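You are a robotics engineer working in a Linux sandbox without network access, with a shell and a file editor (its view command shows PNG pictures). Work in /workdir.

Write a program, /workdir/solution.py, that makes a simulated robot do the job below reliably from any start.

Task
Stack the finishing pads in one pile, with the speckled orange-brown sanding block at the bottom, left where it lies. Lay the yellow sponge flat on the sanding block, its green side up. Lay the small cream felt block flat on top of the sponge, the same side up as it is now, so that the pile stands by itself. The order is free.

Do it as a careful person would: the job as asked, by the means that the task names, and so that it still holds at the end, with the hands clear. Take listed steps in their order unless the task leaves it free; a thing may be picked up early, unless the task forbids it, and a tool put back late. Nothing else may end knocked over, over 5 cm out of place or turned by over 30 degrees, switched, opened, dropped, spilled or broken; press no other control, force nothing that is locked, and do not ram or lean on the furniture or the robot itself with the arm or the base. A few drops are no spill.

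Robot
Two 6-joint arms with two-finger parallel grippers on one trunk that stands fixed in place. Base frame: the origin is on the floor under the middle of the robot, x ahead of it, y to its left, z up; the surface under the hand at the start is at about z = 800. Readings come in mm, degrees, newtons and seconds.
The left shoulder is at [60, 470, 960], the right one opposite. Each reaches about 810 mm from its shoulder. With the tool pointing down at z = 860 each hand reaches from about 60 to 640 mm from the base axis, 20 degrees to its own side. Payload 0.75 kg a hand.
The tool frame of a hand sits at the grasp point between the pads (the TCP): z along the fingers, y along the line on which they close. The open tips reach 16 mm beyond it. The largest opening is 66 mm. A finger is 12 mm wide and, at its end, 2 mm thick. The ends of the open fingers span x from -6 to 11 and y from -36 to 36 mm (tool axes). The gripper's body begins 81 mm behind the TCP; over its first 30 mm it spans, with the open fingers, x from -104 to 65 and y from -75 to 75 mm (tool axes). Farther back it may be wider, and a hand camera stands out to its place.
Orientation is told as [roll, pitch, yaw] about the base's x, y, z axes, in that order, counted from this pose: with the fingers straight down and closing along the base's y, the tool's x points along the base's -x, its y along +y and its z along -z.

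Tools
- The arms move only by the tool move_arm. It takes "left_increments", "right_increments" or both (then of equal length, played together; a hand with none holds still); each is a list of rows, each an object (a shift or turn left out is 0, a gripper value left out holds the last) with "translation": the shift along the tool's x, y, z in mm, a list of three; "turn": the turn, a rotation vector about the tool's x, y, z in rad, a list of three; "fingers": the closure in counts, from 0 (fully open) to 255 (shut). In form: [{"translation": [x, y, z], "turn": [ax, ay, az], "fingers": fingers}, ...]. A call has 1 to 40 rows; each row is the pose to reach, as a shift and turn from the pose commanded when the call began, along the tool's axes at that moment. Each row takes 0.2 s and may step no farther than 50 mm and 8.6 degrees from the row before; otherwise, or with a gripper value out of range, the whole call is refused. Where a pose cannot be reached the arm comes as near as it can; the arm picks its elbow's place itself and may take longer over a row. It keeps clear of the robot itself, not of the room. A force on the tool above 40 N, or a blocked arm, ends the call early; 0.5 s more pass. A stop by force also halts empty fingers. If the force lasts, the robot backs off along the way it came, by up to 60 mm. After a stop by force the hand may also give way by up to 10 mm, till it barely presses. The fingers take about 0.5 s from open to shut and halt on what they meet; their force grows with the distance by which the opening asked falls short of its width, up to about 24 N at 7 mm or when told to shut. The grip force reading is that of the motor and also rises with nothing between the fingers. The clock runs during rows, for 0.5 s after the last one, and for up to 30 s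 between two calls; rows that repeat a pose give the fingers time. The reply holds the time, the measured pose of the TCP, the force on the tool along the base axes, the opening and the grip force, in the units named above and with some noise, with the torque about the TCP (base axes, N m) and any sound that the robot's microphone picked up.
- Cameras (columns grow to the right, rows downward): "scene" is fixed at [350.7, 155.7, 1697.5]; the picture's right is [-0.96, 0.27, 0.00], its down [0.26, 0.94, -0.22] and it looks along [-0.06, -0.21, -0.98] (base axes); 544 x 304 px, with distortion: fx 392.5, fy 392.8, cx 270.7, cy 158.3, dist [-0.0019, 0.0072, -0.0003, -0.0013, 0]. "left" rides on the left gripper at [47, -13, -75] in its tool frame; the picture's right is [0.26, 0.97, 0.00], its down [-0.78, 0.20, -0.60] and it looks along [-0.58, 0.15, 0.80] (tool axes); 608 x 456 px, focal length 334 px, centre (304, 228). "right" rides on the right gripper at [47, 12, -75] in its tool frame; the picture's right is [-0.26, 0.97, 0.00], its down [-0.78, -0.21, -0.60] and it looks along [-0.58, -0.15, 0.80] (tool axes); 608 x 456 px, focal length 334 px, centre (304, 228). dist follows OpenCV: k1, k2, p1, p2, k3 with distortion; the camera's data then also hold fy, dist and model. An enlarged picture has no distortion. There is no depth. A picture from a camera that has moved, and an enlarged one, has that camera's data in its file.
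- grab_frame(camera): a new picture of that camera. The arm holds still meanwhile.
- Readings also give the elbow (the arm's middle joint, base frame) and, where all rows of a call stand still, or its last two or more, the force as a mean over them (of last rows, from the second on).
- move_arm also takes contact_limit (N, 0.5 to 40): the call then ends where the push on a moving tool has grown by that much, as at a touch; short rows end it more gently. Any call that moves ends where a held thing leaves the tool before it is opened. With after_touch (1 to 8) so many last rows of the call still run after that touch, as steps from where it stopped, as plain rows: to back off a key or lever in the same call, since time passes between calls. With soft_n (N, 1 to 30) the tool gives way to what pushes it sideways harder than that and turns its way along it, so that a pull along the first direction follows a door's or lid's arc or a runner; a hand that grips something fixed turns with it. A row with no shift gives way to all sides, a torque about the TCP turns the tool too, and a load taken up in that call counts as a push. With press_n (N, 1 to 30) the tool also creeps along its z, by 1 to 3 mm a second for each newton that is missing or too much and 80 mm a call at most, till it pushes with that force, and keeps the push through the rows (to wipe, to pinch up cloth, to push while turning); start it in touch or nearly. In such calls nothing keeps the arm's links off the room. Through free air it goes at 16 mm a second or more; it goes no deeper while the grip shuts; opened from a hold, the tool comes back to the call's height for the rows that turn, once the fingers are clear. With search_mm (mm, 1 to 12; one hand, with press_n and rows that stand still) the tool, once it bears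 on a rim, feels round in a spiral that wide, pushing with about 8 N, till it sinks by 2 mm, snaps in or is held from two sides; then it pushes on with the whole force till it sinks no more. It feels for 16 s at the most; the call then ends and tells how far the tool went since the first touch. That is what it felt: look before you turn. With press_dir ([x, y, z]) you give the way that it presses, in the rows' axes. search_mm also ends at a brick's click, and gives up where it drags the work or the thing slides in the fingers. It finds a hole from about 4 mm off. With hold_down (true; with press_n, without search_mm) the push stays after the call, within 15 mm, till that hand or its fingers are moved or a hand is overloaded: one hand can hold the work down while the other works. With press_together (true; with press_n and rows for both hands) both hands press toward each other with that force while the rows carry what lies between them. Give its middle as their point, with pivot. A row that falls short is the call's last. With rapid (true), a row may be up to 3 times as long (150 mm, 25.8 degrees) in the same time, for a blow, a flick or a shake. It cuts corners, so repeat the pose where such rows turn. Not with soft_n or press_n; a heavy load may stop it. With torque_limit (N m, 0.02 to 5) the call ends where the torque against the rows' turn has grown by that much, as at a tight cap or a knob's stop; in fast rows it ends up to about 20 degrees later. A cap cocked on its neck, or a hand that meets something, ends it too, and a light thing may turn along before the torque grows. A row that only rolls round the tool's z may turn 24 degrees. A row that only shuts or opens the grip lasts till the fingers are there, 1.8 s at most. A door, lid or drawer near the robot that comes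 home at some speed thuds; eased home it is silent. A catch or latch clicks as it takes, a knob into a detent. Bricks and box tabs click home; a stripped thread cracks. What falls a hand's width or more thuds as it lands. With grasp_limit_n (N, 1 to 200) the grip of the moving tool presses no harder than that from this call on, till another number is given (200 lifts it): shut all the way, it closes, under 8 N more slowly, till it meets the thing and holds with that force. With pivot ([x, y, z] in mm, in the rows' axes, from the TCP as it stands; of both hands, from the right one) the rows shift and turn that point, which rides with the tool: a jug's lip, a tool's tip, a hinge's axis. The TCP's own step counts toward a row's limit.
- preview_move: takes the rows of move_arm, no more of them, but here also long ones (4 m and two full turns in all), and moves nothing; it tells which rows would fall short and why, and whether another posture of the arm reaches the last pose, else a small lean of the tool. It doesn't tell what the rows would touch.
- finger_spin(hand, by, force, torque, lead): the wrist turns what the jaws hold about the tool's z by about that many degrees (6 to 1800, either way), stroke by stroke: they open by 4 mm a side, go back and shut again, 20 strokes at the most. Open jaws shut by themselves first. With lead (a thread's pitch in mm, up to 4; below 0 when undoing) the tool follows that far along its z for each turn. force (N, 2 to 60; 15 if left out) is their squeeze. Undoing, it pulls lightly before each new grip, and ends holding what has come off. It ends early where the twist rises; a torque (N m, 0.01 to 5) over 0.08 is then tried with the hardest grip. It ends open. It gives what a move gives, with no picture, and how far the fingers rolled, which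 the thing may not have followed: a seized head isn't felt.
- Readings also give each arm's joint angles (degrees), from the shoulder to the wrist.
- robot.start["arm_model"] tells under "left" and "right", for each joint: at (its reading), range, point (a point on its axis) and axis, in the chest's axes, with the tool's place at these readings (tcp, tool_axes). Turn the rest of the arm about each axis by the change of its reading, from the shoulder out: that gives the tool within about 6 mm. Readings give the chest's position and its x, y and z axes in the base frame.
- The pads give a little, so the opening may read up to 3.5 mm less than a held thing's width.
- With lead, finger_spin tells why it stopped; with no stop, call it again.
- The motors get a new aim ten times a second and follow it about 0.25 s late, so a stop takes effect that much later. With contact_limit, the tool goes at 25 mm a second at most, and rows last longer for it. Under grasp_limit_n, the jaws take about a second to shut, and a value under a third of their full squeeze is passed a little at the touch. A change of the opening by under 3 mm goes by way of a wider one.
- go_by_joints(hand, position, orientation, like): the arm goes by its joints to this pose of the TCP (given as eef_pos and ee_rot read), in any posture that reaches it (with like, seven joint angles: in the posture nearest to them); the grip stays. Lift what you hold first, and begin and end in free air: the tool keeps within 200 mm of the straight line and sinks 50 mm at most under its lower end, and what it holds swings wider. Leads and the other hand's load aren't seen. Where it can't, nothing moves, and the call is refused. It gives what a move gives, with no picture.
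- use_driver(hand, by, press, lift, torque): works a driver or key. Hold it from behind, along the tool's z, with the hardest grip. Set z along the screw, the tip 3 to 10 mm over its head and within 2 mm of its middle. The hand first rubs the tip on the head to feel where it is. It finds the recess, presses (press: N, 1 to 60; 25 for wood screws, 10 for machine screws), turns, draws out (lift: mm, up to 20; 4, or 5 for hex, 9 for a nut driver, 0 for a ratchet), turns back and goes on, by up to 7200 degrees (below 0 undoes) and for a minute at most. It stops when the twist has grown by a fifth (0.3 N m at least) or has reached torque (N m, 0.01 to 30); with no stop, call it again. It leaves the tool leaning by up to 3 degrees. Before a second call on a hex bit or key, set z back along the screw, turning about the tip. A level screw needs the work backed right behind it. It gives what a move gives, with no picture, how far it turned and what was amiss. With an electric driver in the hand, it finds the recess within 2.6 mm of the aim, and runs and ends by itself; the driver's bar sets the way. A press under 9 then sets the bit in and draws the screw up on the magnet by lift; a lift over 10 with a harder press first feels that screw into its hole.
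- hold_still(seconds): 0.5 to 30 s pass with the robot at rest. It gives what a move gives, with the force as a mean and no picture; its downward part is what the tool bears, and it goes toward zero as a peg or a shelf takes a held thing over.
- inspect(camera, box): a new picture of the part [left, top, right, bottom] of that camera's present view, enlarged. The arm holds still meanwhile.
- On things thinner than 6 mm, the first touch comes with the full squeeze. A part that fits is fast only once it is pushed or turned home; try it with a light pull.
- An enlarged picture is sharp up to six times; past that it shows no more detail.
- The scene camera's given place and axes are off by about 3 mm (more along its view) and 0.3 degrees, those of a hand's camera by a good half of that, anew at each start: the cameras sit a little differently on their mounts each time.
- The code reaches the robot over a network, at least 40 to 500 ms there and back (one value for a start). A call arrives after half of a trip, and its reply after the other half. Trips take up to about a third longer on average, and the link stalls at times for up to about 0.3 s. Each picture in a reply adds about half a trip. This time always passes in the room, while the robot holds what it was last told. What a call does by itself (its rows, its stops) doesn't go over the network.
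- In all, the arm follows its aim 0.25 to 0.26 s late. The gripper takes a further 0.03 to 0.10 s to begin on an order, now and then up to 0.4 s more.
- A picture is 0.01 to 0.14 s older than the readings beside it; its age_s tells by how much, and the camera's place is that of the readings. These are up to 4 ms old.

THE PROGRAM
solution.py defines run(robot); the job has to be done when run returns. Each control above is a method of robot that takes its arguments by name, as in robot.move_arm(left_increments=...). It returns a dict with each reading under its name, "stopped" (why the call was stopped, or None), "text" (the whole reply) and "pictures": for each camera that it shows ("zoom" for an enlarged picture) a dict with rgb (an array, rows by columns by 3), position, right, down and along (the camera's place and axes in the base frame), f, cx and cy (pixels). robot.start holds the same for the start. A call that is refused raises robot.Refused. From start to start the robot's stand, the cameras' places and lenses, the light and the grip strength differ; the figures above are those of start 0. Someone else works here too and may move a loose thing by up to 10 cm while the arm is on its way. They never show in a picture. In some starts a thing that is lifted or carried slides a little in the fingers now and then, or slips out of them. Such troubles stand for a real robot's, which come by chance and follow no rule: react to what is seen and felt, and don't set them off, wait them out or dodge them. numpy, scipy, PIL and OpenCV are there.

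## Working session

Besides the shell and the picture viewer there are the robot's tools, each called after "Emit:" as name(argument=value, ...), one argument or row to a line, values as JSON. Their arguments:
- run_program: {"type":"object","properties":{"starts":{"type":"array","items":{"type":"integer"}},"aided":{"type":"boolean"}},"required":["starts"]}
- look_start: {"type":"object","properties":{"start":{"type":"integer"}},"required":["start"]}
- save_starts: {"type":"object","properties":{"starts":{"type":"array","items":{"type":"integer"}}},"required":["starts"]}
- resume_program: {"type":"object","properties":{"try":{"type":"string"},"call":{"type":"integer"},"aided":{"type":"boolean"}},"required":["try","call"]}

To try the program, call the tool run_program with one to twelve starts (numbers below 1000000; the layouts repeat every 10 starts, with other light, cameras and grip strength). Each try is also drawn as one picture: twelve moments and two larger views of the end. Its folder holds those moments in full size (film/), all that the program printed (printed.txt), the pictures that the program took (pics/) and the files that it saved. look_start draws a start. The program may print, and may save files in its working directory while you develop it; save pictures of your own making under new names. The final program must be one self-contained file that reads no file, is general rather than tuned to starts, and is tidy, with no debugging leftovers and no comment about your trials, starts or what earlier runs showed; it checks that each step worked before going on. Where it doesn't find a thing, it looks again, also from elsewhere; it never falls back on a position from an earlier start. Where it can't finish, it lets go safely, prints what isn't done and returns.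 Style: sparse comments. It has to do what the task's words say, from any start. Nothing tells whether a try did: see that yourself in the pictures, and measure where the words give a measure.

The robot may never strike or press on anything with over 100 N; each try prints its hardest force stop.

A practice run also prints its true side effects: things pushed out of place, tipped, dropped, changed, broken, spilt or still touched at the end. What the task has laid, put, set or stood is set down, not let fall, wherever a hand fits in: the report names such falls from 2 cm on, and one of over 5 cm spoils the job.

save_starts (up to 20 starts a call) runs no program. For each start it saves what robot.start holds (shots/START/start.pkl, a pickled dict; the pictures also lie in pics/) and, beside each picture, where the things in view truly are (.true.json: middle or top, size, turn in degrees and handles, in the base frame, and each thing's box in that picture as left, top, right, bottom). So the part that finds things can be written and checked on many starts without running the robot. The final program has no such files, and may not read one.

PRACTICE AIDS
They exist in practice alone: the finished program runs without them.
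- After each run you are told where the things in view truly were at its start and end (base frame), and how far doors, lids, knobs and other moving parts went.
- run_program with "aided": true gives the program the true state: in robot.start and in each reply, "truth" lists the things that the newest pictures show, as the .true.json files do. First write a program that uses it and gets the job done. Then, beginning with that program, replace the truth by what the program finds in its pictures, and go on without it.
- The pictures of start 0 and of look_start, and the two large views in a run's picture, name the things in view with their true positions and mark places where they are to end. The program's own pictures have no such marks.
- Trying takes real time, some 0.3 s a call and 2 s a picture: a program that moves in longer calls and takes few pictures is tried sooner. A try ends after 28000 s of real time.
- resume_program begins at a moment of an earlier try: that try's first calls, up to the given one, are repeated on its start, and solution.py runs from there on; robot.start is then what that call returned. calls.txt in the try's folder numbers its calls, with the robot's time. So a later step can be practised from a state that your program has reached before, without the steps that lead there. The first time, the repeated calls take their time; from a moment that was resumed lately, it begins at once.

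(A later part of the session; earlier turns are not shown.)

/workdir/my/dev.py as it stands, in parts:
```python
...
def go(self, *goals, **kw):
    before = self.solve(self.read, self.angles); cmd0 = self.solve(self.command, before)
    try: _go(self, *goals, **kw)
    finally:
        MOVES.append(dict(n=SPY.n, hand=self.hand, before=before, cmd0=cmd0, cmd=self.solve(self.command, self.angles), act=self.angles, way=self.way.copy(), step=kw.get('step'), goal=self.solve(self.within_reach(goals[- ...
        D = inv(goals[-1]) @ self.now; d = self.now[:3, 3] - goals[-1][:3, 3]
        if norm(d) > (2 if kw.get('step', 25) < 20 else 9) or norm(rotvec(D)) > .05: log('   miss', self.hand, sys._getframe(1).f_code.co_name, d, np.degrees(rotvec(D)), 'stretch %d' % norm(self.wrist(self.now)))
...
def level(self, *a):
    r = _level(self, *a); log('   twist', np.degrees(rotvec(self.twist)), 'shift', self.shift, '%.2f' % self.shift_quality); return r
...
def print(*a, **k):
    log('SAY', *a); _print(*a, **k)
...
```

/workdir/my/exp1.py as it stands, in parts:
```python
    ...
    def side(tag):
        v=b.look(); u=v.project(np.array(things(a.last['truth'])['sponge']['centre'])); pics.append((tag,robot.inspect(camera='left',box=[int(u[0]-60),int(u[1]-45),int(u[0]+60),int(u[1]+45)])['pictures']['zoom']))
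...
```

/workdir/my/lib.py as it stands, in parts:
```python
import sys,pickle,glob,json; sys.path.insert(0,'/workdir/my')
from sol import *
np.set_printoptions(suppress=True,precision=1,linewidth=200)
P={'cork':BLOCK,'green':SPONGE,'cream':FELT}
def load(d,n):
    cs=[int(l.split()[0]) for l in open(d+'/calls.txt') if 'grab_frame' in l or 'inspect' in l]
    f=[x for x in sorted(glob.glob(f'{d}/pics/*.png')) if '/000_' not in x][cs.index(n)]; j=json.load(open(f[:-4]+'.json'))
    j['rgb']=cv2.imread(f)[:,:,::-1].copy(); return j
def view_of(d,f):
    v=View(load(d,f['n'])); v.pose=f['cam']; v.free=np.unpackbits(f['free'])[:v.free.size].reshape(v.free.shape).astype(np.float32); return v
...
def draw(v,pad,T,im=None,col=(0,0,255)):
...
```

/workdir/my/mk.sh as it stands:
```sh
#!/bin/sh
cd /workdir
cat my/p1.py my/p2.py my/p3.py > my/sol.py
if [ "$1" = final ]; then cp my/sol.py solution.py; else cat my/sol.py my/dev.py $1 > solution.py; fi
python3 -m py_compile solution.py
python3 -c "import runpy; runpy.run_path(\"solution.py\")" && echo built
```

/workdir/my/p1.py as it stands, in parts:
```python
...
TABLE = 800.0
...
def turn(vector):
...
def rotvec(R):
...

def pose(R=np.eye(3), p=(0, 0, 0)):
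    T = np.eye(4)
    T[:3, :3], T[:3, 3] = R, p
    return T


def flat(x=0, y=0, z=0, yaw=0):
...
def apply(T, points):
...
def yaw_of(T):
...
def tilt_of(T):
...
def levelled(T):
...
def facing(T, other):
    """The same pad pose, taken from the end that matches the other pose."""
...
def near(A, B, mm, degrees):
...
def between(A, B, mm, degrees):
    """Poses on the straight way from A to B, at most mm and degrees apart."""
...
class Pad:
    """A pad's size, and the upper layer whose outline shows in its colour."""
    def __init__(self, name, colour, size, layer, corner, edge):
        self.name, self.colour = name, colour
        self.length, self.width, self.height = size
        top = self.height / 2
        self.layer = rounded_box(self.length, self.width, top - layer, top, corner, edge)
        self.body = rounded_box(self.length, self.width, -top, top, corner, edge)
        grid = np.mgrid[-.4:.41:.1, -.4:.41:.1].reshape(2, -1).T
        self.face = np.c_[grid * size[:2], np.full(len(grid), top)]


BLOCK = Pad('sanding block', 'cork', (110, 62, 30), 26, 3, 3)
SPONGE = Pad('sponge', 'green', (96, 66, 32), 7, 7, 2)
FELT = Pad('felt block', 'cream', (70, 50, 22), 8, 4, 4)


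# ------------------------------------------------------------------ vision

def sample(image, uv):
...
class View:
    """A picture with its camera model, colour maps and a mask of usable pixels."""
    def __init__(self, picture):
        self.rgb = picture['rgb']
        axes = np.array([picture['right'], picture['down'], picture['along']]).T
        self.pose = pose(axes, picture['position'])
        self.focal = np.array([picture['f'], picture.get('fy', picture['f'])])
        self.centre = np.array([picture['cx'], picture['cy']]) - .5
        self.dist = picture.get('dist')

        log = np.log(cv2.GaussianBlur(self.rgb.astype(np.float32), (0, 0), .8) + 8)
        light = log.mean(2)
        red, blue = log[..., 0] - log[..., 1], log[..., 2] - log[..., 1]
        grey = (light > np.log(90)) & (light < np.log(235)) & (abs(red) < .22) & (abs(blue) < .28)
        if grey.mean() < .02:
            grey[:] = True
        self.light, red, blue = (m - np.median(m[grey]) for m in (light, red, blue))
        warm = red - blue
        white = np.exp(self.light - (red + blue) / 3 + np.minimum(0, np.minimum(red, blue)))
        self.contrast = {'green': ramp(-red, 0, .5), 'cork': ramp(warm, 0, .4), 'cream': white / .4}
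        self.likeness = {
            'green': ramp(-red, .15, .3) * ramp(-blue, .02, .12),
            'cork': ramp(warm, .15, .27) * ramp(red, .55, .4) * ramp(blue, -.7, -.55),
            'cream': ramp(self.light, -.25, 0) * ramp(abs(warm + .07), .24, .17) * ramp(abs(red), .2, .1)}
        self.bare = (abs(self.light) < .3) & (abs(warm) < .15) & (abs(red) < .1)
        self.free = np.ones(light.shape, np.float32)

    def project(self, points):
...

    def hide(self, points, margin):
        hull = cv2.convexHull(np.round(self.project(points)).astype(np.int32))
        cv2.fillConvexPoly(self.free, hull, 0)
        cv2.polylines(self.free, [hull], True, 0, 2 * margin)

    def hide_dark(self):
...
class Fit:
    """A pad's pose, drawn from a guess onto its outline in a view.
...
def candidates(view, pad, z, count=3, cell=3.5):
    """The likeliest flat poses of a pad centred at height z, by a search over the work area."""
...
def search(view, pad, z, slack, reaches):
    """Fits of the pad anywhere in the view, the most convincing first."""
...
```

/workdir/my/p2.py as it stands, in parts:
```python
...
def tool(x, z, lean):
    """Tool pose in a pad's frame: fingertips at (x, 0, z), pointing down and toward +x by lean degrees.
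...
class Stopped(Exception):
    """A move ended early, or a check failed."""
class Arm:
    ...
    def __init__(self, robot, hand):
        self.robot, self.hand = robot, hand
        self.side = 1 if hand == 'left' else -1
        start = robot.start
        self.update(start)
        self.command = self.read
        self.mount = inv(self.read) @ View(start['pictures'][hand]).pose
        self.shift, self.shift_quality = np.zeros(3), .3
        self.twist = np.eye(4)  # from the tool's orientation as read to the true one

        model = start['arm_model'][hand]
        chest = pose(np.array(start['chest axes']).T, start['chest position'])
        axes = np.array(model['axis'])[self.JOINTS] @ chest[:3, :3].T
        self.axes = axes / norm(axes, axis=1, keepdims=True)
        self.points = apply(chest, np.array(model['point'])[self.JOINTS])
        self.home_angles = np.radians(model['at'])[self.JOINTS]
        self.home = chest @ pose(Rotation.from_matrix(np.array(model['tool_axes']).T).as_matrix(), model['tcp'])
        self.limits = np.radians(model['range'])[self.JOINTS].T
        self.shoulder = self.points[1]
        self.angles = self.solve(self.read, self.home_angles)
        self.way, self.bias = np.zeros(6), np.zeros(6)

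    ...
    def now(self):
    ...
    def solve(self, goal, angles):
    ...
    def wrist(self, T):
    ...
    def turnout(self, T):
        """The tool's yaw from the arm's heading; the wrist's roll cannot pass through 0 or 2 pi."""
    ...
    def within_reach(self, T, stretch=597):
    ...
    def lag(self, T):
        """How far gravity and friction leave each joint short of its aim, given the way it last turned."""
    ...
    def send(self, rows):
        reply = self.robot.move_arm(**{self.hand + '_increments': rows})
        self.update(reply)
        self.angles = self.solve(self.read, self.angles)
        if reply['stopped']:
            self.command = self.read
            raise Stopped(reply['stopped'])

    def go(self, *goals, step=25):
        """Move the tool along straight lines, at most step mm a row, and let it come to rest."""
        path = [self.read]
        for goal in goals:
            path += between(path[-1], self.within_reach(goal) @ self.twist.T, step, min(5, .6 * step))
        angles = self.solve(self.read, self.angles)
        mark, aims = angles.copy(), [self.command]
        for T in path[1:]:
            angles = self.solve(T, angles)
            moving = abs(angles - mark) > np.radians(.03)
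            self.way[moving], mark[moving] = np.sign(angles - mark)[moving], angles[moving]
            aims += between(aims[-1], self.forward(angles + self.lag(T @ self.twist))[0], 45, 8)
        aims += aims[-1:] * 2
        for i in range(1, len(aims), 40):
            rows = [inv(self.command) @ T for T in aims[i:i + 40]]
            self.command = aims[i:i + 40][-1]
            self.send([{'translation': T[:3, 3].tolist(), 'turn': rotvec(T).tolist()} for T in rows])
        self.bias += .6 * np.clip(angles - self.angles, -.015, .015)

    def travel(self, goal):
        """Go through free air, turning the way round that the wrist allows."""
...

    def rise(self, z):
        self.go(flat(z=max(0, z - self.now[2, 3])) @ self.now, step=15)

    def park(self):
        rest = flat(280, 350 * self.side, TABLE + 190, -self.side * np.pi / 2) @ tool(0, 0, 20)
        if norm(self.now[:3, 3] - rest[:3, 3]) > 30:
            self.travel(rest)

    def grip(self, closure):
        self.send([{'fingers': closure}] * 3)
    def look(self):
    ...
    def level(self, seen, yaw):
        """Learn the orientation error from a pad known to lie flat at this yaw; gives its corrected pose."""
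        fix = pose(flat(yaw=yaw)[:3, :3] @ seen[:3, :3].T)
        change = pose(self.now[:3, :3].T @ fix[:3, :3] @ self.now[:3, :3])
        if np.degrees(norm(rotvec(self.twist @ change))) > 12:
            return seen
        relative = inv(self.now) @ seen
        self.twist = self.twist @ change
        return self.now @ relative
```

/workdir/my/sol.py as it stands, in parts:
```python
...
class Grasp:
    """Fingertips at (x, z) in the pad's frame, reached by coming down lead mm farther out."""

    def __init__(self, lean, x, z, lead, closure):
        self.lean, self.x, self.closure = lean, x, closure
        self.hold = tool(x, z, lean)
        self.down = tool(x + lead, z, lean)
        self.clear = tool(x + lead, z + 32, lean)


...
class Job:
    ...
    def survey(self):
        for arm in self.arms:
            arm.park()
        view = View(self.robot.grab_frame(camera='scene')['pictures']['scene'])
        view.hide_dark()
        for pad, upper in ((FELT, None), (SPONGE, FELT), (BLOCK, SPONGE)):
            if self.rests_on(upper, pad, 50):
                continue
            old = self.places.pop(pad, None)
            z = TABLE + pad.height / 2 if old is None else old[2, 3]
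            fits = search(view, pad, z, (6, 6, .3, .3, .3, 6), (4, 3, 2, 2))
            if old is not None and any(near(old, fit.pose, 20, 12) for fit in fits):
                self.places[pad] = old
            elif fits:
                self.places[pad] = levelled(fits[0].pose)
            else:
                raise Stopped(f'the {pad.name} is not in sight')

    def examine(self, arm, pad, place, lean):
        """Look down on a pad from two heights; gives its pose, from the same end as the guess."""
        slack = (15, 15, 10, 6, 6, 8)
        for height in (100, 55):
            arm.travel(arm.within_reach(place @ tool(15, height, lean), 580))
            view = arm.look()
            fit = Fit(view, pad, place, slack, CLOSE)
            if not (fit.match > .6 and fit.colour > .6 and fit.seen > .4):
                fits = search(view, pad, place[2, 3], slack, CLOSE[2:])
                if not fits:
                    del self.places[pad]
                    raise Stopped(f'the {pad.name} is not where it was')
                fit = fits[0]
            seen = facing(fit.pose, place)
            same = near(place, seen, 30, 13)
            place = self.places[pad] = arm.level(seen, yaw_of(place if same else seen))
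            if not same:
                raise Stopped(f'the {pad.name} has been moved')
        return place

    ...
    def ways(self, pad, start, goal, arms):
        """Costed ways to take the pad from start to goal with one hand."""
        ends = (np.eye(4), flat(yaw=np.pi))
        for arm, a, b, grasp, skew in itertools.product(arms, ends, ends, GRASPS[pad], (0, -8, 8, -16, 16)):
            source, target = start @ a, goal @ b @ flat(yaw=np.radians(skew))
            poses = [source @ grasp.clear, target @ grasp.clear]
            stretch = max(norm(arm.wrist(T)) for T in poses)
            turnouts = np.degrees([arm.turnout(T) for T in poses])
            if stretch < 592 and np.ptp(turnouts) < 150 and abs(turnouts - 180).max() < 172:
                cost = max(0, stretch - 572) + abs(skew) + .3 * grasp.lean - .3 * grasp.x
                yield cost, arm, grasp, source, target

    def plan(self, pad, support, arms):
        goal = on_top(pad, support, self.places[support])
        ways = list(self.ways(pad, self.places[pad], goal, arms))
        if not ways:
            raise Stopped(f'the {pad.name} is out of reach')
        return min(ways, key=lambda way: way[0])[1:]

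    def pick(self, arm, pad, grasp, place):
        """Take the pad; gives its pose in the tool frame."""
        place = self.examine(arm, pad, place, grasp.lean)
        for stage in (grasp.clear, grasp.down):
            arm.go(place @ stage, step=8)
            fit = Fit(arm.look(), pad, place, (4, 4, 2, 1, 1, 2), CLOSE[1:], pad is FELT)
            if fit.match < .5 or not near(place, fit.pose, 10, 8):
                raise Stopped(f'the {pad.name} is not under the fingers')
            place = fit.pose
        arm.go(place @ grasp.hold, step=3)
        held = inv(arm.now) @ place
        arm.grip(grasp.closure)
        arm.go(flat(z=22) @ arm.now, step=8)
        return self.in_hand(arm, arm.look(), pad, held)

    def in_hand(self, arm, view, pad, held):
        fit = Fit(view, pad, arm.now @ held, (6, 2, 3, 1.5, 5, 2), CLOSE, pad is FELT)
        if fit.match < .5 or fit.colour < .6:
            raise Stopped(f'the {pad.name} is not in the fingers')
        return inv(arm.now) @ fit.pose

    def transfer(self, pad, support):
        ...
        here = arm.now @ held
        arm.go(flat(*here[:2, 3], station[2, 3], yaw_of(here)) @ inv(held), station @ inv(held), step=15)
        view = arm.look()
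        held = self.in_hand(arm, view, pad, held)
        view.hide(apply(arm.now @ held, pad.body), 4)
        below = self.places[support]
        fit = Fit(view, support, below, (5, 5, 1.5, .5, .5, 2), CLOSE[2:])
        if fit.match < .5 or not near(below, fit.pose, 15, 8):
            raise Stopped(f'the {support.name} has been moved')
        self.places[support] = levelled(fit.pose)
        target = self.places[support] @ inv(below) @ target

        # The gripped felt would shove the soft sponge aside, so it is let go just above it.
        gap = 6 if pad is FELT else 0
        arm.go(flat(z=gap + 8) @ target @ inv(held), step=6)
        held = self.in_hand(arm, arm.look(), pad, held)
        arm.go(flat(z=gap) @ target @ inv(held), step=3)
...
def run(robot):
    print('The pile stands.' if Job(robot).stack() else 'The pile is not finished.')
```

```bash
cd /workdir && python3 - <<'E'
s=open('my/p1.py').read()
s=s.replace('''def pose(R=np.eye(3)''','''def orthonormal(R):
    return turn(rotvec(np.array(R)))


def pose(R=np.eye(3)''')
s=s.replace("self.pose = pose(axes, picture['position'])","self.pose = pose(orthonormal(axes), picture['position'])")
s=s.replace('''        self.face = np.c_[grid * size[:2], np.full(len(grid), top)]
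''','''        self.face = np.c_[grid * size[:2], np.full(len(grid), top)]

    def distance(self, place, points, axes=3):
        """How far outside the pad the points lie; with axes=2, as seen from above."""
        half = np.array([self.length, self.width, self.height]) / 2
        return (abs(apply(inv(place), points)) - half)[..., :axes].max(-1)

    def overlaps(self, place, other, other_place, margin=0):
        return other.distance(other_place, apply(place, self.face * 1.25), 2).min() < margin
''')
s=s.replace('''FELT = Pad('felt block', 'cream', (70, 50, 22), 8, 4, 4)
''','''FELT = Pad('felt block', 'cream', (70, 50, 22), 8, 4, 4)
PILE = (BLOCK, SPONGE, FELT)
''')
s=s.replace('''    def hide(self, points, margin):''','''    def share(self, image, points):
        return sample(image.astype(np.float32), self.project(points)).mean()

    def hide(self, points, margin):''')
open('my/p1.py','w').write(s)

s=open('my/p2.py').read()
s=s.replace("chest = pose(np.array(start['chest axes']).T, start['chest position'])","chest = pose(orthonormal(start['chest axes']).T, start['chest position'])")
s=s.replace("pose(Rotation.from_matrix(np.array(model['tool_axes']).T).as_matrix(), model['tcp'])","pose(orthonormal(model['tool_axes']).T, model['tcp'])")
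s=s.replace("        self.twist = self.twist @ change\n","        self.twist = pose(orthonormal(self.twist @ change))\n")
s=s.replace('''        path = [self.read]
        for goal in goals:
            path += between(path[-1], self.within_reach(goal) @ self.twist.T, step, min(5, .6 * step))
''','''        path = [self.now]
        for goal in goals:
            path += between(path[-1], self.within_reach(goal), step, min(5, .6 * step))
''')
s=s.replace('''        for T in path[1:]:
            angles = self.solve(T, angles)
''','''        for T in map(self.within_reach, path[1:]):
            angles = self.solve(T @ self.twist.T, angles)
''').replace("self.lag(T @ self.twist)","self.lag(T)")
s=s.replace('''        reply = self.robot.move_arm(**{self.hand + '_increments': rows})
''','''        try:
            reply = self.robot.move_arm(**{self.hand + '_increments': rows})
        except self.robot.Refused as why:
            raise Stopped(why)
''')
s=s.replace('''            rows = [inv(self.command) @ T for T in aims[i:i + 40]]
            self.command = aims[i:i + 40][-1]
            self.send([{'translation': T[:3, 3].tolist(), 'turn': rotvec(T).tolist()} for T in rows])
''','''            rows = [inv(self.command) @ T for T in aims[i:i + 40]]
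            self.send([{'translation': T[:3, 3].tolist(), 'turn': rotvec(T).tolist()} for T in rows])
            self.command = aims[i:i + 40][-1]
''')
s=s.replace('''    def park(self):''','''    def slant(self, spot):
        """Look at a spot from above and from the shoulder's side."""
        x, y, _ = spot - self.shoulder
        yaw = np.arctan2(y, x) + (.5 if self.turnout(self.now) < np.pi else -.5)
        self.travel(self.within_reach(flat(*spot, yaw) @ tool(-55, 100, 42), 585))
        return self.look()

    def park(self):''')
s=s.replace('''        if norm(self.now[:3, 3] - rest[:3, 3]) > 30:
            self.travel(rest)''','''        if norm(self.now[:3, 3] - rest[:3, 3]) > 30:
            if self.now[2, 3] < TABLE + 125:
                self.go(flat(z=TABLE + 135 - self.now[2, 3]) @ self.now, step=15)
            self.travel(rest)''')
a=s.index("    def rise(self"); b=s.index("    def slant(")
s=s[:a]+s[b:]
open('my/p2.py','w').write(s)
E
cat > my/p3.py <<'E'


# --------------------------------------------------------------------- job

class Grasp:
    """Fingertips at (x, z) in the pad's frame, reached by coming down lead mm farther out."""

    def __init__(self, lean, x, z, lead, closure):
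        self.lean, self.x, self.closure = lean, x, closure
        self.hold = tool(x, z, lean)
        self.down = tool(x + lead, z, lean)
        self.clear = tool(x + lead, z + 32, lean)


# The sponge is as wide as the open jaws: they slide on over its rounded far corners and pinch it lightly.
GRASPS = {SPONGE: [Grasp(lean, 50, -9, 16, 38) for lean in (28, 33)],
          FELT: [Grasp(lean, x, -5, 0, 255) for lean, x in ((25, 8), (30, 4), (35, 0), (35, -8))]}
GRIPPER = np.array([(x, y, 15) for x in (-1, 8) for y in (-36, 36)] +
                   [(x, y, -20) for x in (-14, 16) for y in (-50, -37, 37, 50)] +
                   [(x, y, -81) for x in (-104, -70, -35) for y in range(-75, 76, 30)])
ENDS = (np.eye(4), flat(yaw=np.pi))
SKEWS = [flat(yaw=np.radians(degrees)) for degrees in (0, -8, 8, -16, 16, -32, 32, -48, 48)]
CLOSE = (30, 24, 18, 14, 10, 7, 4, 3, 3)
LOOSE = (15, 15, 10, 6, 6, 8)


def on_top(pad, support, place):
    return place @ flat(z=(support.height + pad.height) / 2)


def find_near(view, pad, guess):
    """The pad's pose in a hand's view: at the guess, leaning there, or elsewhere; None if it is not seen."""
    fits = [Fit(view, pad, guess, LOOSE, CLOSE)]
    if fits[0].match < .85:
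        for tilt in np.radians([(0, 20, 0), (0, -20, 0), (25, 0, 0), (-25, 0, 0)]):
            fits.append(Fit(view, pad, guess @ pose(turn(tilt), (0, 0, 8)), LOOSE, CLOSE))
        fits += search(view, pad, guess[2, 3], LOOSE, CLOSE[2:])
    fits = [fit for fit in fits if fit.match > .6 and fit.colour > .6 and fit.seen > .35
            and -20 < fit.pose[2, 3] - TABLE - pad.height / 2 < 85]
    if fits:
        return facing(max(fits, key=lambda fit: fit.match - tilt_of(fit.pose) / 200).pose, guess)


class Job:
    def __init__(self, robot):
        self.robot = robot
        self.arms = [Arm(robot, 'left'), Arm(robot, 'right')]
        self.places = {}
        self.decoys = []
        self.checked = False
        self.scene = None

    # ---- where things are

    def rests_on(self, pad, support, margin):
        if pad not in self.places or support not in self.places:
            return False
        return norm((self.places[pad] - self.places[support])[:2, 3]) < margin

    def overlaps(self, pad, other):
        return other in self.places and pad.overlaps(self.places[pad], other, self.places[other])

    def rule_out(self, pad):
        self.decoys.append((pad, self.places.pop(pad)))
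        self.checked = False

    def adopt(self, pad, poses):
        """Believe the first of these poses that has not been ruled out."""
        for T in poses:
            if not any(pad is other and norm((T - decoy)[:2, 3]) < 25 for other, decoy in self.decoys):
                self.places[pad], self.checked = levelled(T), False
                return True
        return False

    def settle_heights(self, eye):
        """Put each pad at the height of what it lies on, along its line of sight."""
        for k, pad in enumerate(PILE):
            centre, z = self.places[pad][:3, 3], TABLE
            for lower in PILE[:k]:
                if lower.distance(self.places[lower], centre, 2) < 0:
                    z = max(z, self.places[lower][2, 3] + lower.height / 2)
            ray = centre - eye
            self.places[pad] = flat(*ray * (z + pad.height / 2 - centre[2]) / ray[2]) @ self.places[pad]

    def survey(self):
        for arm in self.arms:
            arm.park()
        view = self.scene = View(self.robot.grab_frame(camera='scene')['pictures']['scene'])
        view.hide_dark()
        above = []
        for pad in PILE[::-1]:
            old = self.places.get(pad)
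            z = TABLE + pad.height / 2 if old is None else old[2, 3]
            found = [fit.pose for fit in search(view, pad, z, (6, 6, .3, .3, .3, 6), (4, 3, 2, 2))
                     if fit.seen > .7 or any(pad.overlaps(fit.pose, upper, self.places[upper], 15) for upper in above)]
            if old is None or (view.share(view.free, apply(old, pad.face)) > .7
                               and not any(near(old, T, 12, 10) for T in found)):
                self.places.pop(pad, None)
                self.adopt(pad, found)
            if pad in self.places:
                view.hide(apply(self.places[pad], pad.body), 1)
                above.append(pad)
        for pad in PILE[::-1]:
            hidden = [self.places[SPONGE]] if pad is BLOCK else []
            if pad not in self.places and not self.adopt(pad, hidden):
                self.sweep(pad)
        self.settle_heights(view.pose[:3, 3])

    def sweep(self, pad):
        """Search the table with the hands' cameras."""
        for x, y in ((450, 250), (480, 60), (560, 330), (450, -250), (480, -60), (560, -330)):
            arm = self.use(self.arms[y < 0])
            view = arm.slant(np.array([x, y, TABLE + 70]))
            for _, guess in candidates(view, pad, TABLE + pad.height / 2):
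                seen = find_near(view, pad, guess)
                if seen is not None and self.adopt(pad, [flat(z=guess[2, 3] - seen[2, 3]) @ seen]):
                    return
        self.decoys.clear()
        raise Stopped(f'the {pad.name} is not in sight')

    def use(self, arm):
        for other in self.arms:
            if other is not arm:
                other.park()
        return arm

    def examine(self, arm, pad, place, lean):
        """Look down on a pad from two heights; gives its pose as this arm measures it."""
        for height in (100, 55):
            arm.travel(arm.within_reach(place @ tool(15, height, lean), 580))
            seen = find_near(arm.look(), pad, place)
            if seen is None:
                self.rule_out(pad)
                raise Stopped(f'the {pad.name} is not where it was')
            if tilt_of(seen) > 12:
                place = seen
                continue
            same = near(levelled(place), levelled(seen), 32, 13)
            place = arm.level(seen, yaw_of(place if same else seen))
            if not same:
                self.places[pad], self.checked = flat(z=self.places[pad][2, 3] - place[2, 3]) @ place, False
                raise Stopped(f'the {pad.name} has been moved')
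        return place

    def check_pile(self, first):
        """Measure how the pads lie on one another, from one side or else from the other."""
        pile = PILE[::-1] if self.rests_on(FELT, SPONGE, 40) else PILE[1::-1]
        for arm in sorted(self.arms, key=lambda arm: arm is not first):
            view = self.use(arm).slant(self.places[SPONGE][:3, 3])
            seen, error, slack = {}, np.eye(4), (12, 12, 6, 3, 3, 8)
            for pad in pile:
                guesses = [error @ self.places[pad]]
                if seen:
                    guesses.append(on_top(upper, pad, np.eye(4)))
                    guesses[1] = seen[upper] @ inv(guesses[1])
                fit = max((Fit(view, pad, guess, slack, CLOSE, whole=pad is FELT) for guess in guesses),
                          key=lambda fit: fit.match * fit.seen)
                if fit.match < .55 or fit.seen < .15 or tilt_of(fit.pose) > 12:
                    break
                seen[pad], upper = facing(fit.pose, guesses[0]), pad
                error = seen[pad] @ inv(self.places[pad])
                slack = (10, 10, 1.5, 2, 2, 6) if pad is FELT else (10, 10, .5, .5, .5, 6)
                view.hide(apply(fit.pose, pad.body), 3)
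            else:
                for pad in pile:
                    D = inv(seen[BLOCK]) @ seen[pad]
                    height = self.places[pad][2, 3] - self.places[BLOCK][2, 3]
                    self.places[pad] = self.places[BLOCK] @ flat(*D[:2, 3], height, yaw_of(D))
                self.checked = True
                return
        self.rule_out(pad)
        raise Stopped(f'the {pad.name} does not lie in the pile')

    # ---- planning

    def crowding(self, pad, poses):
        """How far the gripper comes within 5 mm of the table or the other pads."""
        points = np.vstack([apply(T, GRIPPER) for T in poses])
        gaps = [other.distance(place, points) for other, place in self.places.items() if other is not pad]
        return max(0, 5 - np.min(gaps + [points[:, 2] - TABLE]))

    def ways(self, pad, start, goal, arms, skews=SKEWS):
        """Costed ways to take the pad from start to goal with one hand."""
        for arm, a, b, grasp, skew in itertools.product(arms, ENDS, ENDS, GRASPS[pad], skews):
            source, target = start @ a, goal @ b @ skew
            poses = [source @ grasp.down, target @ grasp.down]
            stretch = max(norm(arm.wrist(flat(z=20) @ T)) for T in poses)
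            if stretch > 590:
                continue
            turnouts = np.degrees([arm.turnout(T) for T in poses])
            crowding = self.crowding(pad, poses + [source @ grasp.hold])
            if np.ptp(turnouts) < 150 and abs(turnouts - 180).max() < 172 and crowding < 12:
                cost = max(0, stretch - 572) + abs(np.degrees(yaw_of(skew))) + 10 * crowding
                yield cost + .3 * (grasp.lean - grasp.x), arm, grasp, source, target

    def free_spots(self, pad):
        """Places on the bare table, to either side of the sanding block."""
        x, y, _ = self.places[BLOCK][:3, 3]
        for dx, dy, yaw in itertools.product((0, -40), (-180, 180, -250, 250), np.radians(range(0, 180, 30))):
            spot = flat(x + dx, y + dy, TABLE + pad.height / 2, yaw)
            ground = apply(spot, pad.face * (1.6, 1.9, -1))
            ground = ground[pad.distance(self.places[pad], ground, 2) > 10]
            if len(ground) > 30 and self.scene.share(self.scene.bare, ground) > .9:
                yield spot

    def plan(self, pad, support, start, arms):
        """The best way onto the support; else, or with no support, the best way to a free spot."""
        goal = on_top(pad, PILE[PILE.index(pad) - 1], self.places[PILE[PILE.index(pad) - 1]])
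        ways = [way + (support,) for way in self.ways(pad, start, goal, arms)] if support else []
        if not ways:
            for spot in self.free_spots(pad):
                first = min(self.ways(pad, start, spot, arms, SKEWS[:1]), key=lambda way: way[0], default=None)
                if first:
                    onward = min((way[0] for way in self.ways(pad, spot, goal, self.arms, SKEWS[:5])), default=300)
                    ways.append((first[0] + onward, *first[1:], None))
        if not ways:
            raise Stopped(f'the {pad.name} is out of reach')
        return min(ways, key=lambda way: way[0])[1:]

    # ---- handling

    def approach(self, arm, pad, grasp, place):
        """Lower the open fingers beside the pad, looking as they go; gives its pose."""
        for stage in (grasp.clear, grasp.down):
            arm.go(place @ stage, step=8)
            fit = Fit(arm.look(), pad, place, (4, 4, 2, 1, 1, 2), CLOSE[1:], rising=pad is FELT)
            if fit.match < .5 or not near(place, fit.pose, 10, 8):
                raise Stopped(f'the {pad.name} is not under the fingers')
            place = fit.pose
        return place

    def in_hand(self, arm, view, pad, held):
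        """The pad's pose in the tool frame, or None if the fingers have lost it."""
        fit = Fit(view, pad, arm.now @ held, (6, 2, 3, 1.5, 3, 2), CLOSE, rising=pad is FELT)
        seen = inv(arm.now) @ fit.pose
        if pad is FELT:
            return None if abs(arm.width - FELT.width) > 7 else seen if fit.match > .6 else held
        return seen if fit.match > .5 and fit.colour > .6 and near(held, seen, 25, 30) else None

    def still_held(self, arm, view, pad, held):
        held = self.in_hand(arm, view, pad, held)
        if held is None:
            raise Stopped(f'the {pad.name} is not in the fingers')
        return held

    def carry(self, arm, held, goal, z):
        """Bring the held pad over the goal, with its centre at height z."""
        here = arm.now @ held
        arm.go(*(flat(*T[:2, 3], z, yaw_of(T)) @ inv(held) for T in (here, goal)), step=15)

    def aim(self, arm, pad, held, support, below, target, z):
        """Hover beside the target, where the support shows; gives the hold and the support's pose."""
        self.carry(arm, held, target @ (flat(-25, 0) if pad is SPONGE else flat(5, 20 * arm.side)), z)
        view = arm.look()
        held = self.still_held(arm, view, pad, held)
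        view.hide(apply(arm.now @ held, pad.body), 4)
        fit = Fit(view, support, below, (5, 5, 1.5, .5, .5, 2), CLOSE[2:])
        if fit.match < .55 or not near(below, fit.pose, 15, 8):
            raise Stopped(f'the {support.name} has been moved')
        return held, levelled(fit.pose)

    def lower(self, arm, pad, held, target):
        arm.go(flat(z=8) @ target @ inv(held), step=6)
        held = self.still_held(arm, arm.look(), pad, held)
        arm.go(target @ inv(held), step=3)
        return held

    def release(self, arm, grasp):
        arm.grip(0)
        arm.go(flat(z=1) @ arm.now @ inv(grasp.hold) @ grasp.down, step=4)
        arm.go(flat(z=36) @ arm.now, step=8)

    def transfer(self, pad, support):
        arm, grasp, source, target, support = self.plan(pad, support, self.places[pad], self.arms)
        self.use(arm)
        if support:
            mapped = facing(self.places[support], target)
            below = self.examine(arm, support, mapped, grasp.lean)
            if tilt_of(below) > 1:
                self.rule_out(support)
                raise Stopped(f'the {support.name} does not lie flat')
        twist = arm.twist
        place = self.examine(arm, pad, source, grasp.lean)
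        if tilt_of(place) > 1:
            arm, grasp, source, target, support = self.plan(pad, None, place, [arm])
            place = self.examine(arm, pad, source, grasp.lean)
        place = self.approach(arm, pad, grasp, place)

        # The gripped felt would shove the soft sponge aside, so it is let go just above it.
        gap = 4 if support is None else 7 if pad is FELT else 0
        tops = [T[2, 3] + other.height / 2 for other, T in self.places.items() if other is not pad]
        z = max(tops[:] if support is None else [below[2, 3] + support.height / 2]) + pad.height / 2 + 16
        held = inv(grasp.hold)
        try:
            arm.go(place @ grasp.hold, step=3)
            held = inv(arm.now) @ place
            arm.grip(grasp.closure)
            arm.go(flat(z=22) @ arm.now, step=8)
            held = self.still_held(arm, arm.look(), pad, held)
            if support:
                arm.twist = twist
                held, below = self.aim(arm, pad, held, support, below, below @ inv(mapped) @ target, z)
                self.lower(arm, pad, held, flat(z=gap) @ below @ inv(mapped) @ target)
            else:
                self.carry(arm, held, target, z)
                self.lower(arm, pad, held, flat(z=gap) @ target)
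            self.places[pad], self.checked = target, False
        except Stopped:
            held = self.in_hand(arm, arm.look(), pad, held)
            if held is not None:
                self.carry(arm, held, place, max((arm.now @ held)[2, 3], place[2, 3] + 12))
                arm.go(flat(z=4) @ place @ inv(held), step=6)
            raise
        finally:
            self.release(arm, grasp)
        if support:
            self.check_pile(arm)

    def next_move(self):
        """The pad to move and what it goes on; a pad that is in the way goes onto the table first."""
        if not self.rests_on(SPONGE, BLOCK, 15):
            if self.overlaps(FELT, SPONGE) or self.overlaps(FELT, BLOCK):
                return FELT, None
            return SPONGE, None if self.overlaps(SPONGE, BLOCK) else BLOCK
        if not self.rests_on(FELT, SPONGE, 17):
            return FELT, None if self.overlaps(FELT, SPONGE) else SPONGE

    def stack(self):
        for _ in range(12):
            try:
                self.survey()
                if not self.checked and self.rests_on(SPONGE, BLOCK, 28):
                    self.check_pile(self.arms[int(self.places[SPONGE][1, 3] < 0)])
                elif self.next_move():
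                    self.transfer(*self.next_move())
                else:
                    return
            except Stopped as why:
                print(f'Trying again: {why}.')
        for arm in self.arms:
            arm.park()


def run(robot):
    job = Job(robot)
    try:
        job.stack()
    except Stopped as why:
        print(f'Stopped: {why}.')
    undone = [(pad, support) for pad, support in ((SPONGE, BLOCK), (FELT, SPONGE))
              if not (job.checked and job.rests_on(pad, support, 17))]
    for pad, support in undone:
        print(f'Not done: the {pad.name} is not known to lie on the {support.name}.')
    if not undone:
        print('The pile stands.')
E
sed -i 's/self.solve(self.within_reach(goals\[-1\]) @ self.twist.T, self.angles)/self.angles/' my/dev.py
my/mk.sh; cat > my/t14.py <<'E'
# offline: the survey on saved scene pictures with an empty map, then the plan
from lib import *
import time
class R:
    Refused=KeyError
    def grab_frame(s,camera): return {'pictures':{'scene':s.pic}}
Arm.park=lambda s:None
def sweep(s,pad): raise Stopped('sweep '+pad.name)
Job.sweep=sweep
for d in sys.argv[1:]:
    s=int(d.split('start')[1]); r=R(); r.start=pickle.load(open(f'shots/{s%20}/start.pkl','rb'))
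    fs=sorted(glob.glob(d+'/pics/*_scene.png'))[1:]
    for f in fs[:3]:
        j=json.load(open(f[:-4]+'.json')); j['rgb']=cv2.imread(f)[:,:,::-1].copy(); r.pic=j
        job=Job(r); t=time.time()
        try:
            job.survey(); m=job.next_move(); out=''
            if m:
                a,g,so,ta,su=job.plan(*m,job.places[m[0]],job.arms); out=(m[0].colour,su and su.colour,a.hand,g.lean,g.x,ta[:3,3].round(),round(np.degrees(yaw_of(ta))))
        except Stopped as w: out=w
        print(f[5:].replace('/pics/',' ')[:-10],*[(p.colour[:2],T[:3,3].round().astype(int).tolist()) for p,T in job.places.items()],out,'%.1fs'%(time.time()-t))
E
python3 my/t14.py runs/015_start{7,8,9,11,12,13,14,15} runs/010_start{0,2} | cut -c1-200
```

```text
built
015_start7 004 ('cr', [484, 133, 811]) ('gr', [483, -228, 816]) ('co', [485, -48, 815]) ('green', 'cork', 'right', 33, 50, array([485., -48., 846.]), 90) 3.8s
015_start7 038 ('cr', [484, 133, 811]) ('gr', [484, -49, 846]) ('co', [479, -45, 815]) ('cream', 'green', 'left', 35, -8, array([484., -49., 873.]), -81) 3.8s
015_start7 072 ('cr', [474, -43, 811]) sweep sponge 3.6s
015_start8 004 ('cr', [429, 123, 811]) ('gr', [427, -236, 816]) ('co', [430, -57, 815]) ('green', 'cork', 'right', 28, 50, array([430., -57., 846.]), 90) 3.4s
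015_start8 039 ('cr', [429, 123, 811]) ('gr', [427, -54, 846]) ('co', [420, -49, 815]) ('cream', 'green', 'left', 30, 4, array([427., -54., 873.]), -90) 3.5s
015_start8 073 ('cr', [410, -49, 811]) sweep sponge 3.7s
015_start9 004 ('cr', [429, 176, 811]) ('gr', [426, -186, 816]) ('co', [429, -3, 815]) ('green', 'cork', 'right', 33, 50, array([429.,  -3., 846.]), 90) 3.7s
015_start9 038 ('cr', [429, 176, 811]) ('gr', [428, -7, 846]) ('co', [421, -8, 815]) ('cream', 'green', 'left', 25, 8, array([428.,  -7., 873.]), -90) 3.6s
015_start9 065 ('cr', [426, 174, 811]) ('gr', [428, -7, 846]) ('co', [421, -8, 815]) ('cream', 'green', 'left', 25, 8, array([428.,  -7., 873.]), -90) 3.8s
015_start11 004 ('cr', [486, 128, 811]) ('gr', [484, -230, 816]) ('co', [487, -51, 815]) ('green', 'cork', 'right', 33, 50, array([487., -51., 846.]), 89) 3.7s
015_start11 039 ('cr', [486, 128, 811]) ('gr', [485, -50, 846]) ('co', [482, -49, 815]) ('cream', 'green', 'left', 35, -8, array([485., -50., 873.]), -82) 3.9s
015_start11 073 ('cr', [477, -52, 811]) sweep sponge 3.5s
015_start12 005 ('cr', [435, 133, 811]) ('gr', [434, -226, 816]) ('co', [435, -47, 815]) ('green', 'cork', 'right', 28, 50, array([435., -47., 846.]), 90) 3.6s
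015_start12 041 ('cr', [435, 133, 811]) ('gr', [437, -44, 846]) ('co', [440, -39, 815]) ('cream', 'green', 'left', 30, 4, array([437., -44., 873.]), -88) 3.7s
015_start12 077 ('cr', [445, -34, 811]) sweep sponge 3.7s
015_start13 004 ('cr', [436, 179, 811]) ('gr', [436, -179, 816]) ('co', [436, 0, 815]) ('green', 'cork', 'right', 33, 50, array([436.,   0., 846.]), 90) 3.8s
015_start13 038 ('cr', [436, 179, 811]) ('gr', [437, -1, 846]) ('co', [443, -6, 815]) ('cream', 'green', 'left', 25, 8, array([437.,  -1., 873.]), -89) 3.6s
015_start13 072 ('cr', [449, -8, 811]) sweep sponge 3.6s
015_start14 005 ('cr', [484, 128, 811]) ('gr', [482, -231, 816]) ('co', [484, -52, 815]) ('green', 'cork', 'right', 33, 50, array([484., -52., 846.]), 89) 3.8s
015_start14 041 ('cr', [484, 128, 811]) ('gr', [484, -52, 846]) ('co', [480, -49, 815]) ('cream', 'green', 'left', 35, -8, array([484., -52., 873.]), -82) 3.7s
015_start14 077 ('cr', [480, -49, 811]) sweep sponge 3.7s
015_start15 004 ('cr', [437, 125, 811]) ('gr', [434, -235, 816]) ('co', [437, -54, 815]) ('green', 'cork', 'right', 28, 50, array([437., -54., 846.]), 90) 3.7s
015_start15 040 ('cr', [437, 125, 811]) ('gr', [435, -52, 846]) ('co', [429, -55, 815]) ('cream', 'green', 'left', 30, 4, array([435., -52., 873.]), -90) 3.7s
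015_start15 076 ('cr', [426, -57, 811]) sweep sponge 3.6s
010_start0 004 ('cr', [430, 182, 811]) ('gr', [428, -175, 816]) ('co', [428, 4, 815]) ('green', 'cork', 'right', 33, 50, array([428.,   4., 846.]), 90) 3.7s
010_start0 034 ('cr', [430, 182, 811]) ('gr', [433, 0, 846]) ('co', [436, -6, 815]) ('cream', 'green', 'left', 25, 8, array([433.,   0., 873.]), -90) 3.7s
010_start0 063 ('cr', [430, -1, 873]) ('gr', [410, 2, 846]) ('co', [412, -4, 815]) ('cream', None, 'right', 25, 8, array([ 412., -184.,  811.]), 180) 4.0s
010_start2 004 ('cr', [430, 131, 811]) ('gr', [428, -227, 816]) ('co', [429, -48, 815]) ('green', 'cork', 'right', 28, 50, array([429., -48., 846.]), 90) 3.6s
010_start2 034 ('cr', [430, 131, 811]) ('gr', [432, -50, 846]) ('co', [435, -44, 815]) ('cream', 'green', 'left', 30, 4, array([432., -50., 873.]), -88) 3.6s
010_start2 063 ('cr', [434, -48, 841]) ('gr', [369, -62, 816]) ('co', [430, -48, 815]) ('cream', None, 'right', 25, 8, array([ 430., -228.,  811.]), 180) 4.2s
```

```bash
cd /workdir && python3 - <<'E'
s=open('my/p3.py').read()
s=s.replace('''        for pad in PILE[::-1]:
            hidden = [self.places[SPONGE]] if pad is BLOCK else []
            if pad not in self.places and not self.adopt(pad, hidden):
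                self.sweep(pad)
''','''        for pad, upper in ((FELT, None), (SPONGE, FELT), (BLOCK, SPONGE)):
            if pad not in self.places:
                hidden = [T for T in [self.places.get(upper)] if T is not None
                          and view.share(view.likeness[pad.colour], apply(T, pad.face * 1.5)) > .03]
                if not self.adopt(pad, hidden):
                    self.sweep(pad)
''')
s=s.replace("yield cost + .3 * (grasp.lean - grasp.x),","yield cost + .3 * (grasp.lean - grasp.x) + .03 * np.ptp(turnouts),")
open('my/p3.py','w').write(s)
E
my/mk.sh; python3 my/t14.py runs/015_start{7,8,11,12,13,14,15} | grep " 07" | cut -c1-200
```

```text
built
015_start7 072 ('cr', [485, -52, 873]) ('gr', [480, -48, 846]) ('co', [475, -43, 815])  4.2s
015_start8 073 ('cr', [425, -58, 873]) ('gr', [418, -54, 846]) ('co', [411, -49, 815])  4.1s
015_start11 073 ('cr', [484, -53, 873]) ('gr', [481, -53, 846]) ('co', [477, -52, 815])  3.7s
015_start12 077 ('cr', [437, -45, 873]) ('gr', [441, -40, 846]) ('co', [444, -35, 815])  3.9s
015_start13 072 ('cr', [437, 4, 873]) ('gr', [442, -1, 846]) ('co', [448, -7, 815])  3.7s
015_start14 077 ('cr', [489, -56, 873]) ('gr', [485, -53, 846]) ('co', [480, -49, 815])  3.6s
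015_start15 076 ('cr', [436, -52, 873]) ('gr', [432, -54, 846]) ('co', [426, -56, 815])  3.5s
```

```bash
cd /workdir && python3 - <<'E'
s=open('my/p3.py').read()
s=s.replace('''def find_near(''','''def beneath(pad, upper, place):
    return place @ flat(z=-(upper.height + pad.height) / 2)


def find_near(''')
s=s.replace("hidden = [T for T in [self.places.get(upper)]","hidden = [beneath(pad, upper, T) for T in [self.places.get(upper)]")
s=s.replace('''                guesses = [error @ self.places[pad]]
                if seen:
                    guesses.append(on_top(upper, pad, np.eye(4)))
                    guesses[1] = seen[upper] @ inv(guesses[1])
''','''                guesses = [error @ self.places[pad]] + [beneath(pad, *upper) for upper in list(seen.items())[-1:]]
''').replace("seen[pad], upper = facing(fit.pose, guesses[0]), pad","seen[pad] = facing(fit.pose, guesses[0])")
open('my/p3.py','w').write(s)
E
my/mk.sh; python3 my/t14.py runs/015_start{7,8} | cut -c1-200
```

```text
built
015_start7 004 ('cr', [484, 133, 811]) ('gr', [483, -228, 816]) ('co', [485, -48, 815]) ('green', 'cork', 'right', 33, 50, array([485., -48., 846.]), 90) 3.4s
015_start7 038 ('cr', [484, 133, 811]) ('gr', [484, -49, 846]) ('co', [484, -49, 815]) ('cream', 'green', 'left', 35, -8, array([484., -49., 873.]), -81) 3.4s
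015_start7 072 ('cr', [485, -52, 873]) ('gr', [485, -52, 846]) ('co', [484, -51, 815])  3.4s
015_start8 004 ('cr', [429, 123, 811]) ('gr', [427, -236, 816]) ('co', [430, -57, 815]) ('green', 'cork', 'right', 28, 50, array([430., -57., 846.]), 90) 3.4s
015_start8 039 ('cr', [429, 123, 811]) ('gr', [427, -54, 846]) ('co', [427, -53, 815]) ('cream', 'green', 'left', 30, 4, array([427., -54., 873.]), -90) 3.5s
015_start8 073 ('cr', [425, -58, 873]) ('gr', [424, -58, 846]) ('co', [424, -58, 815])  3.4s
```

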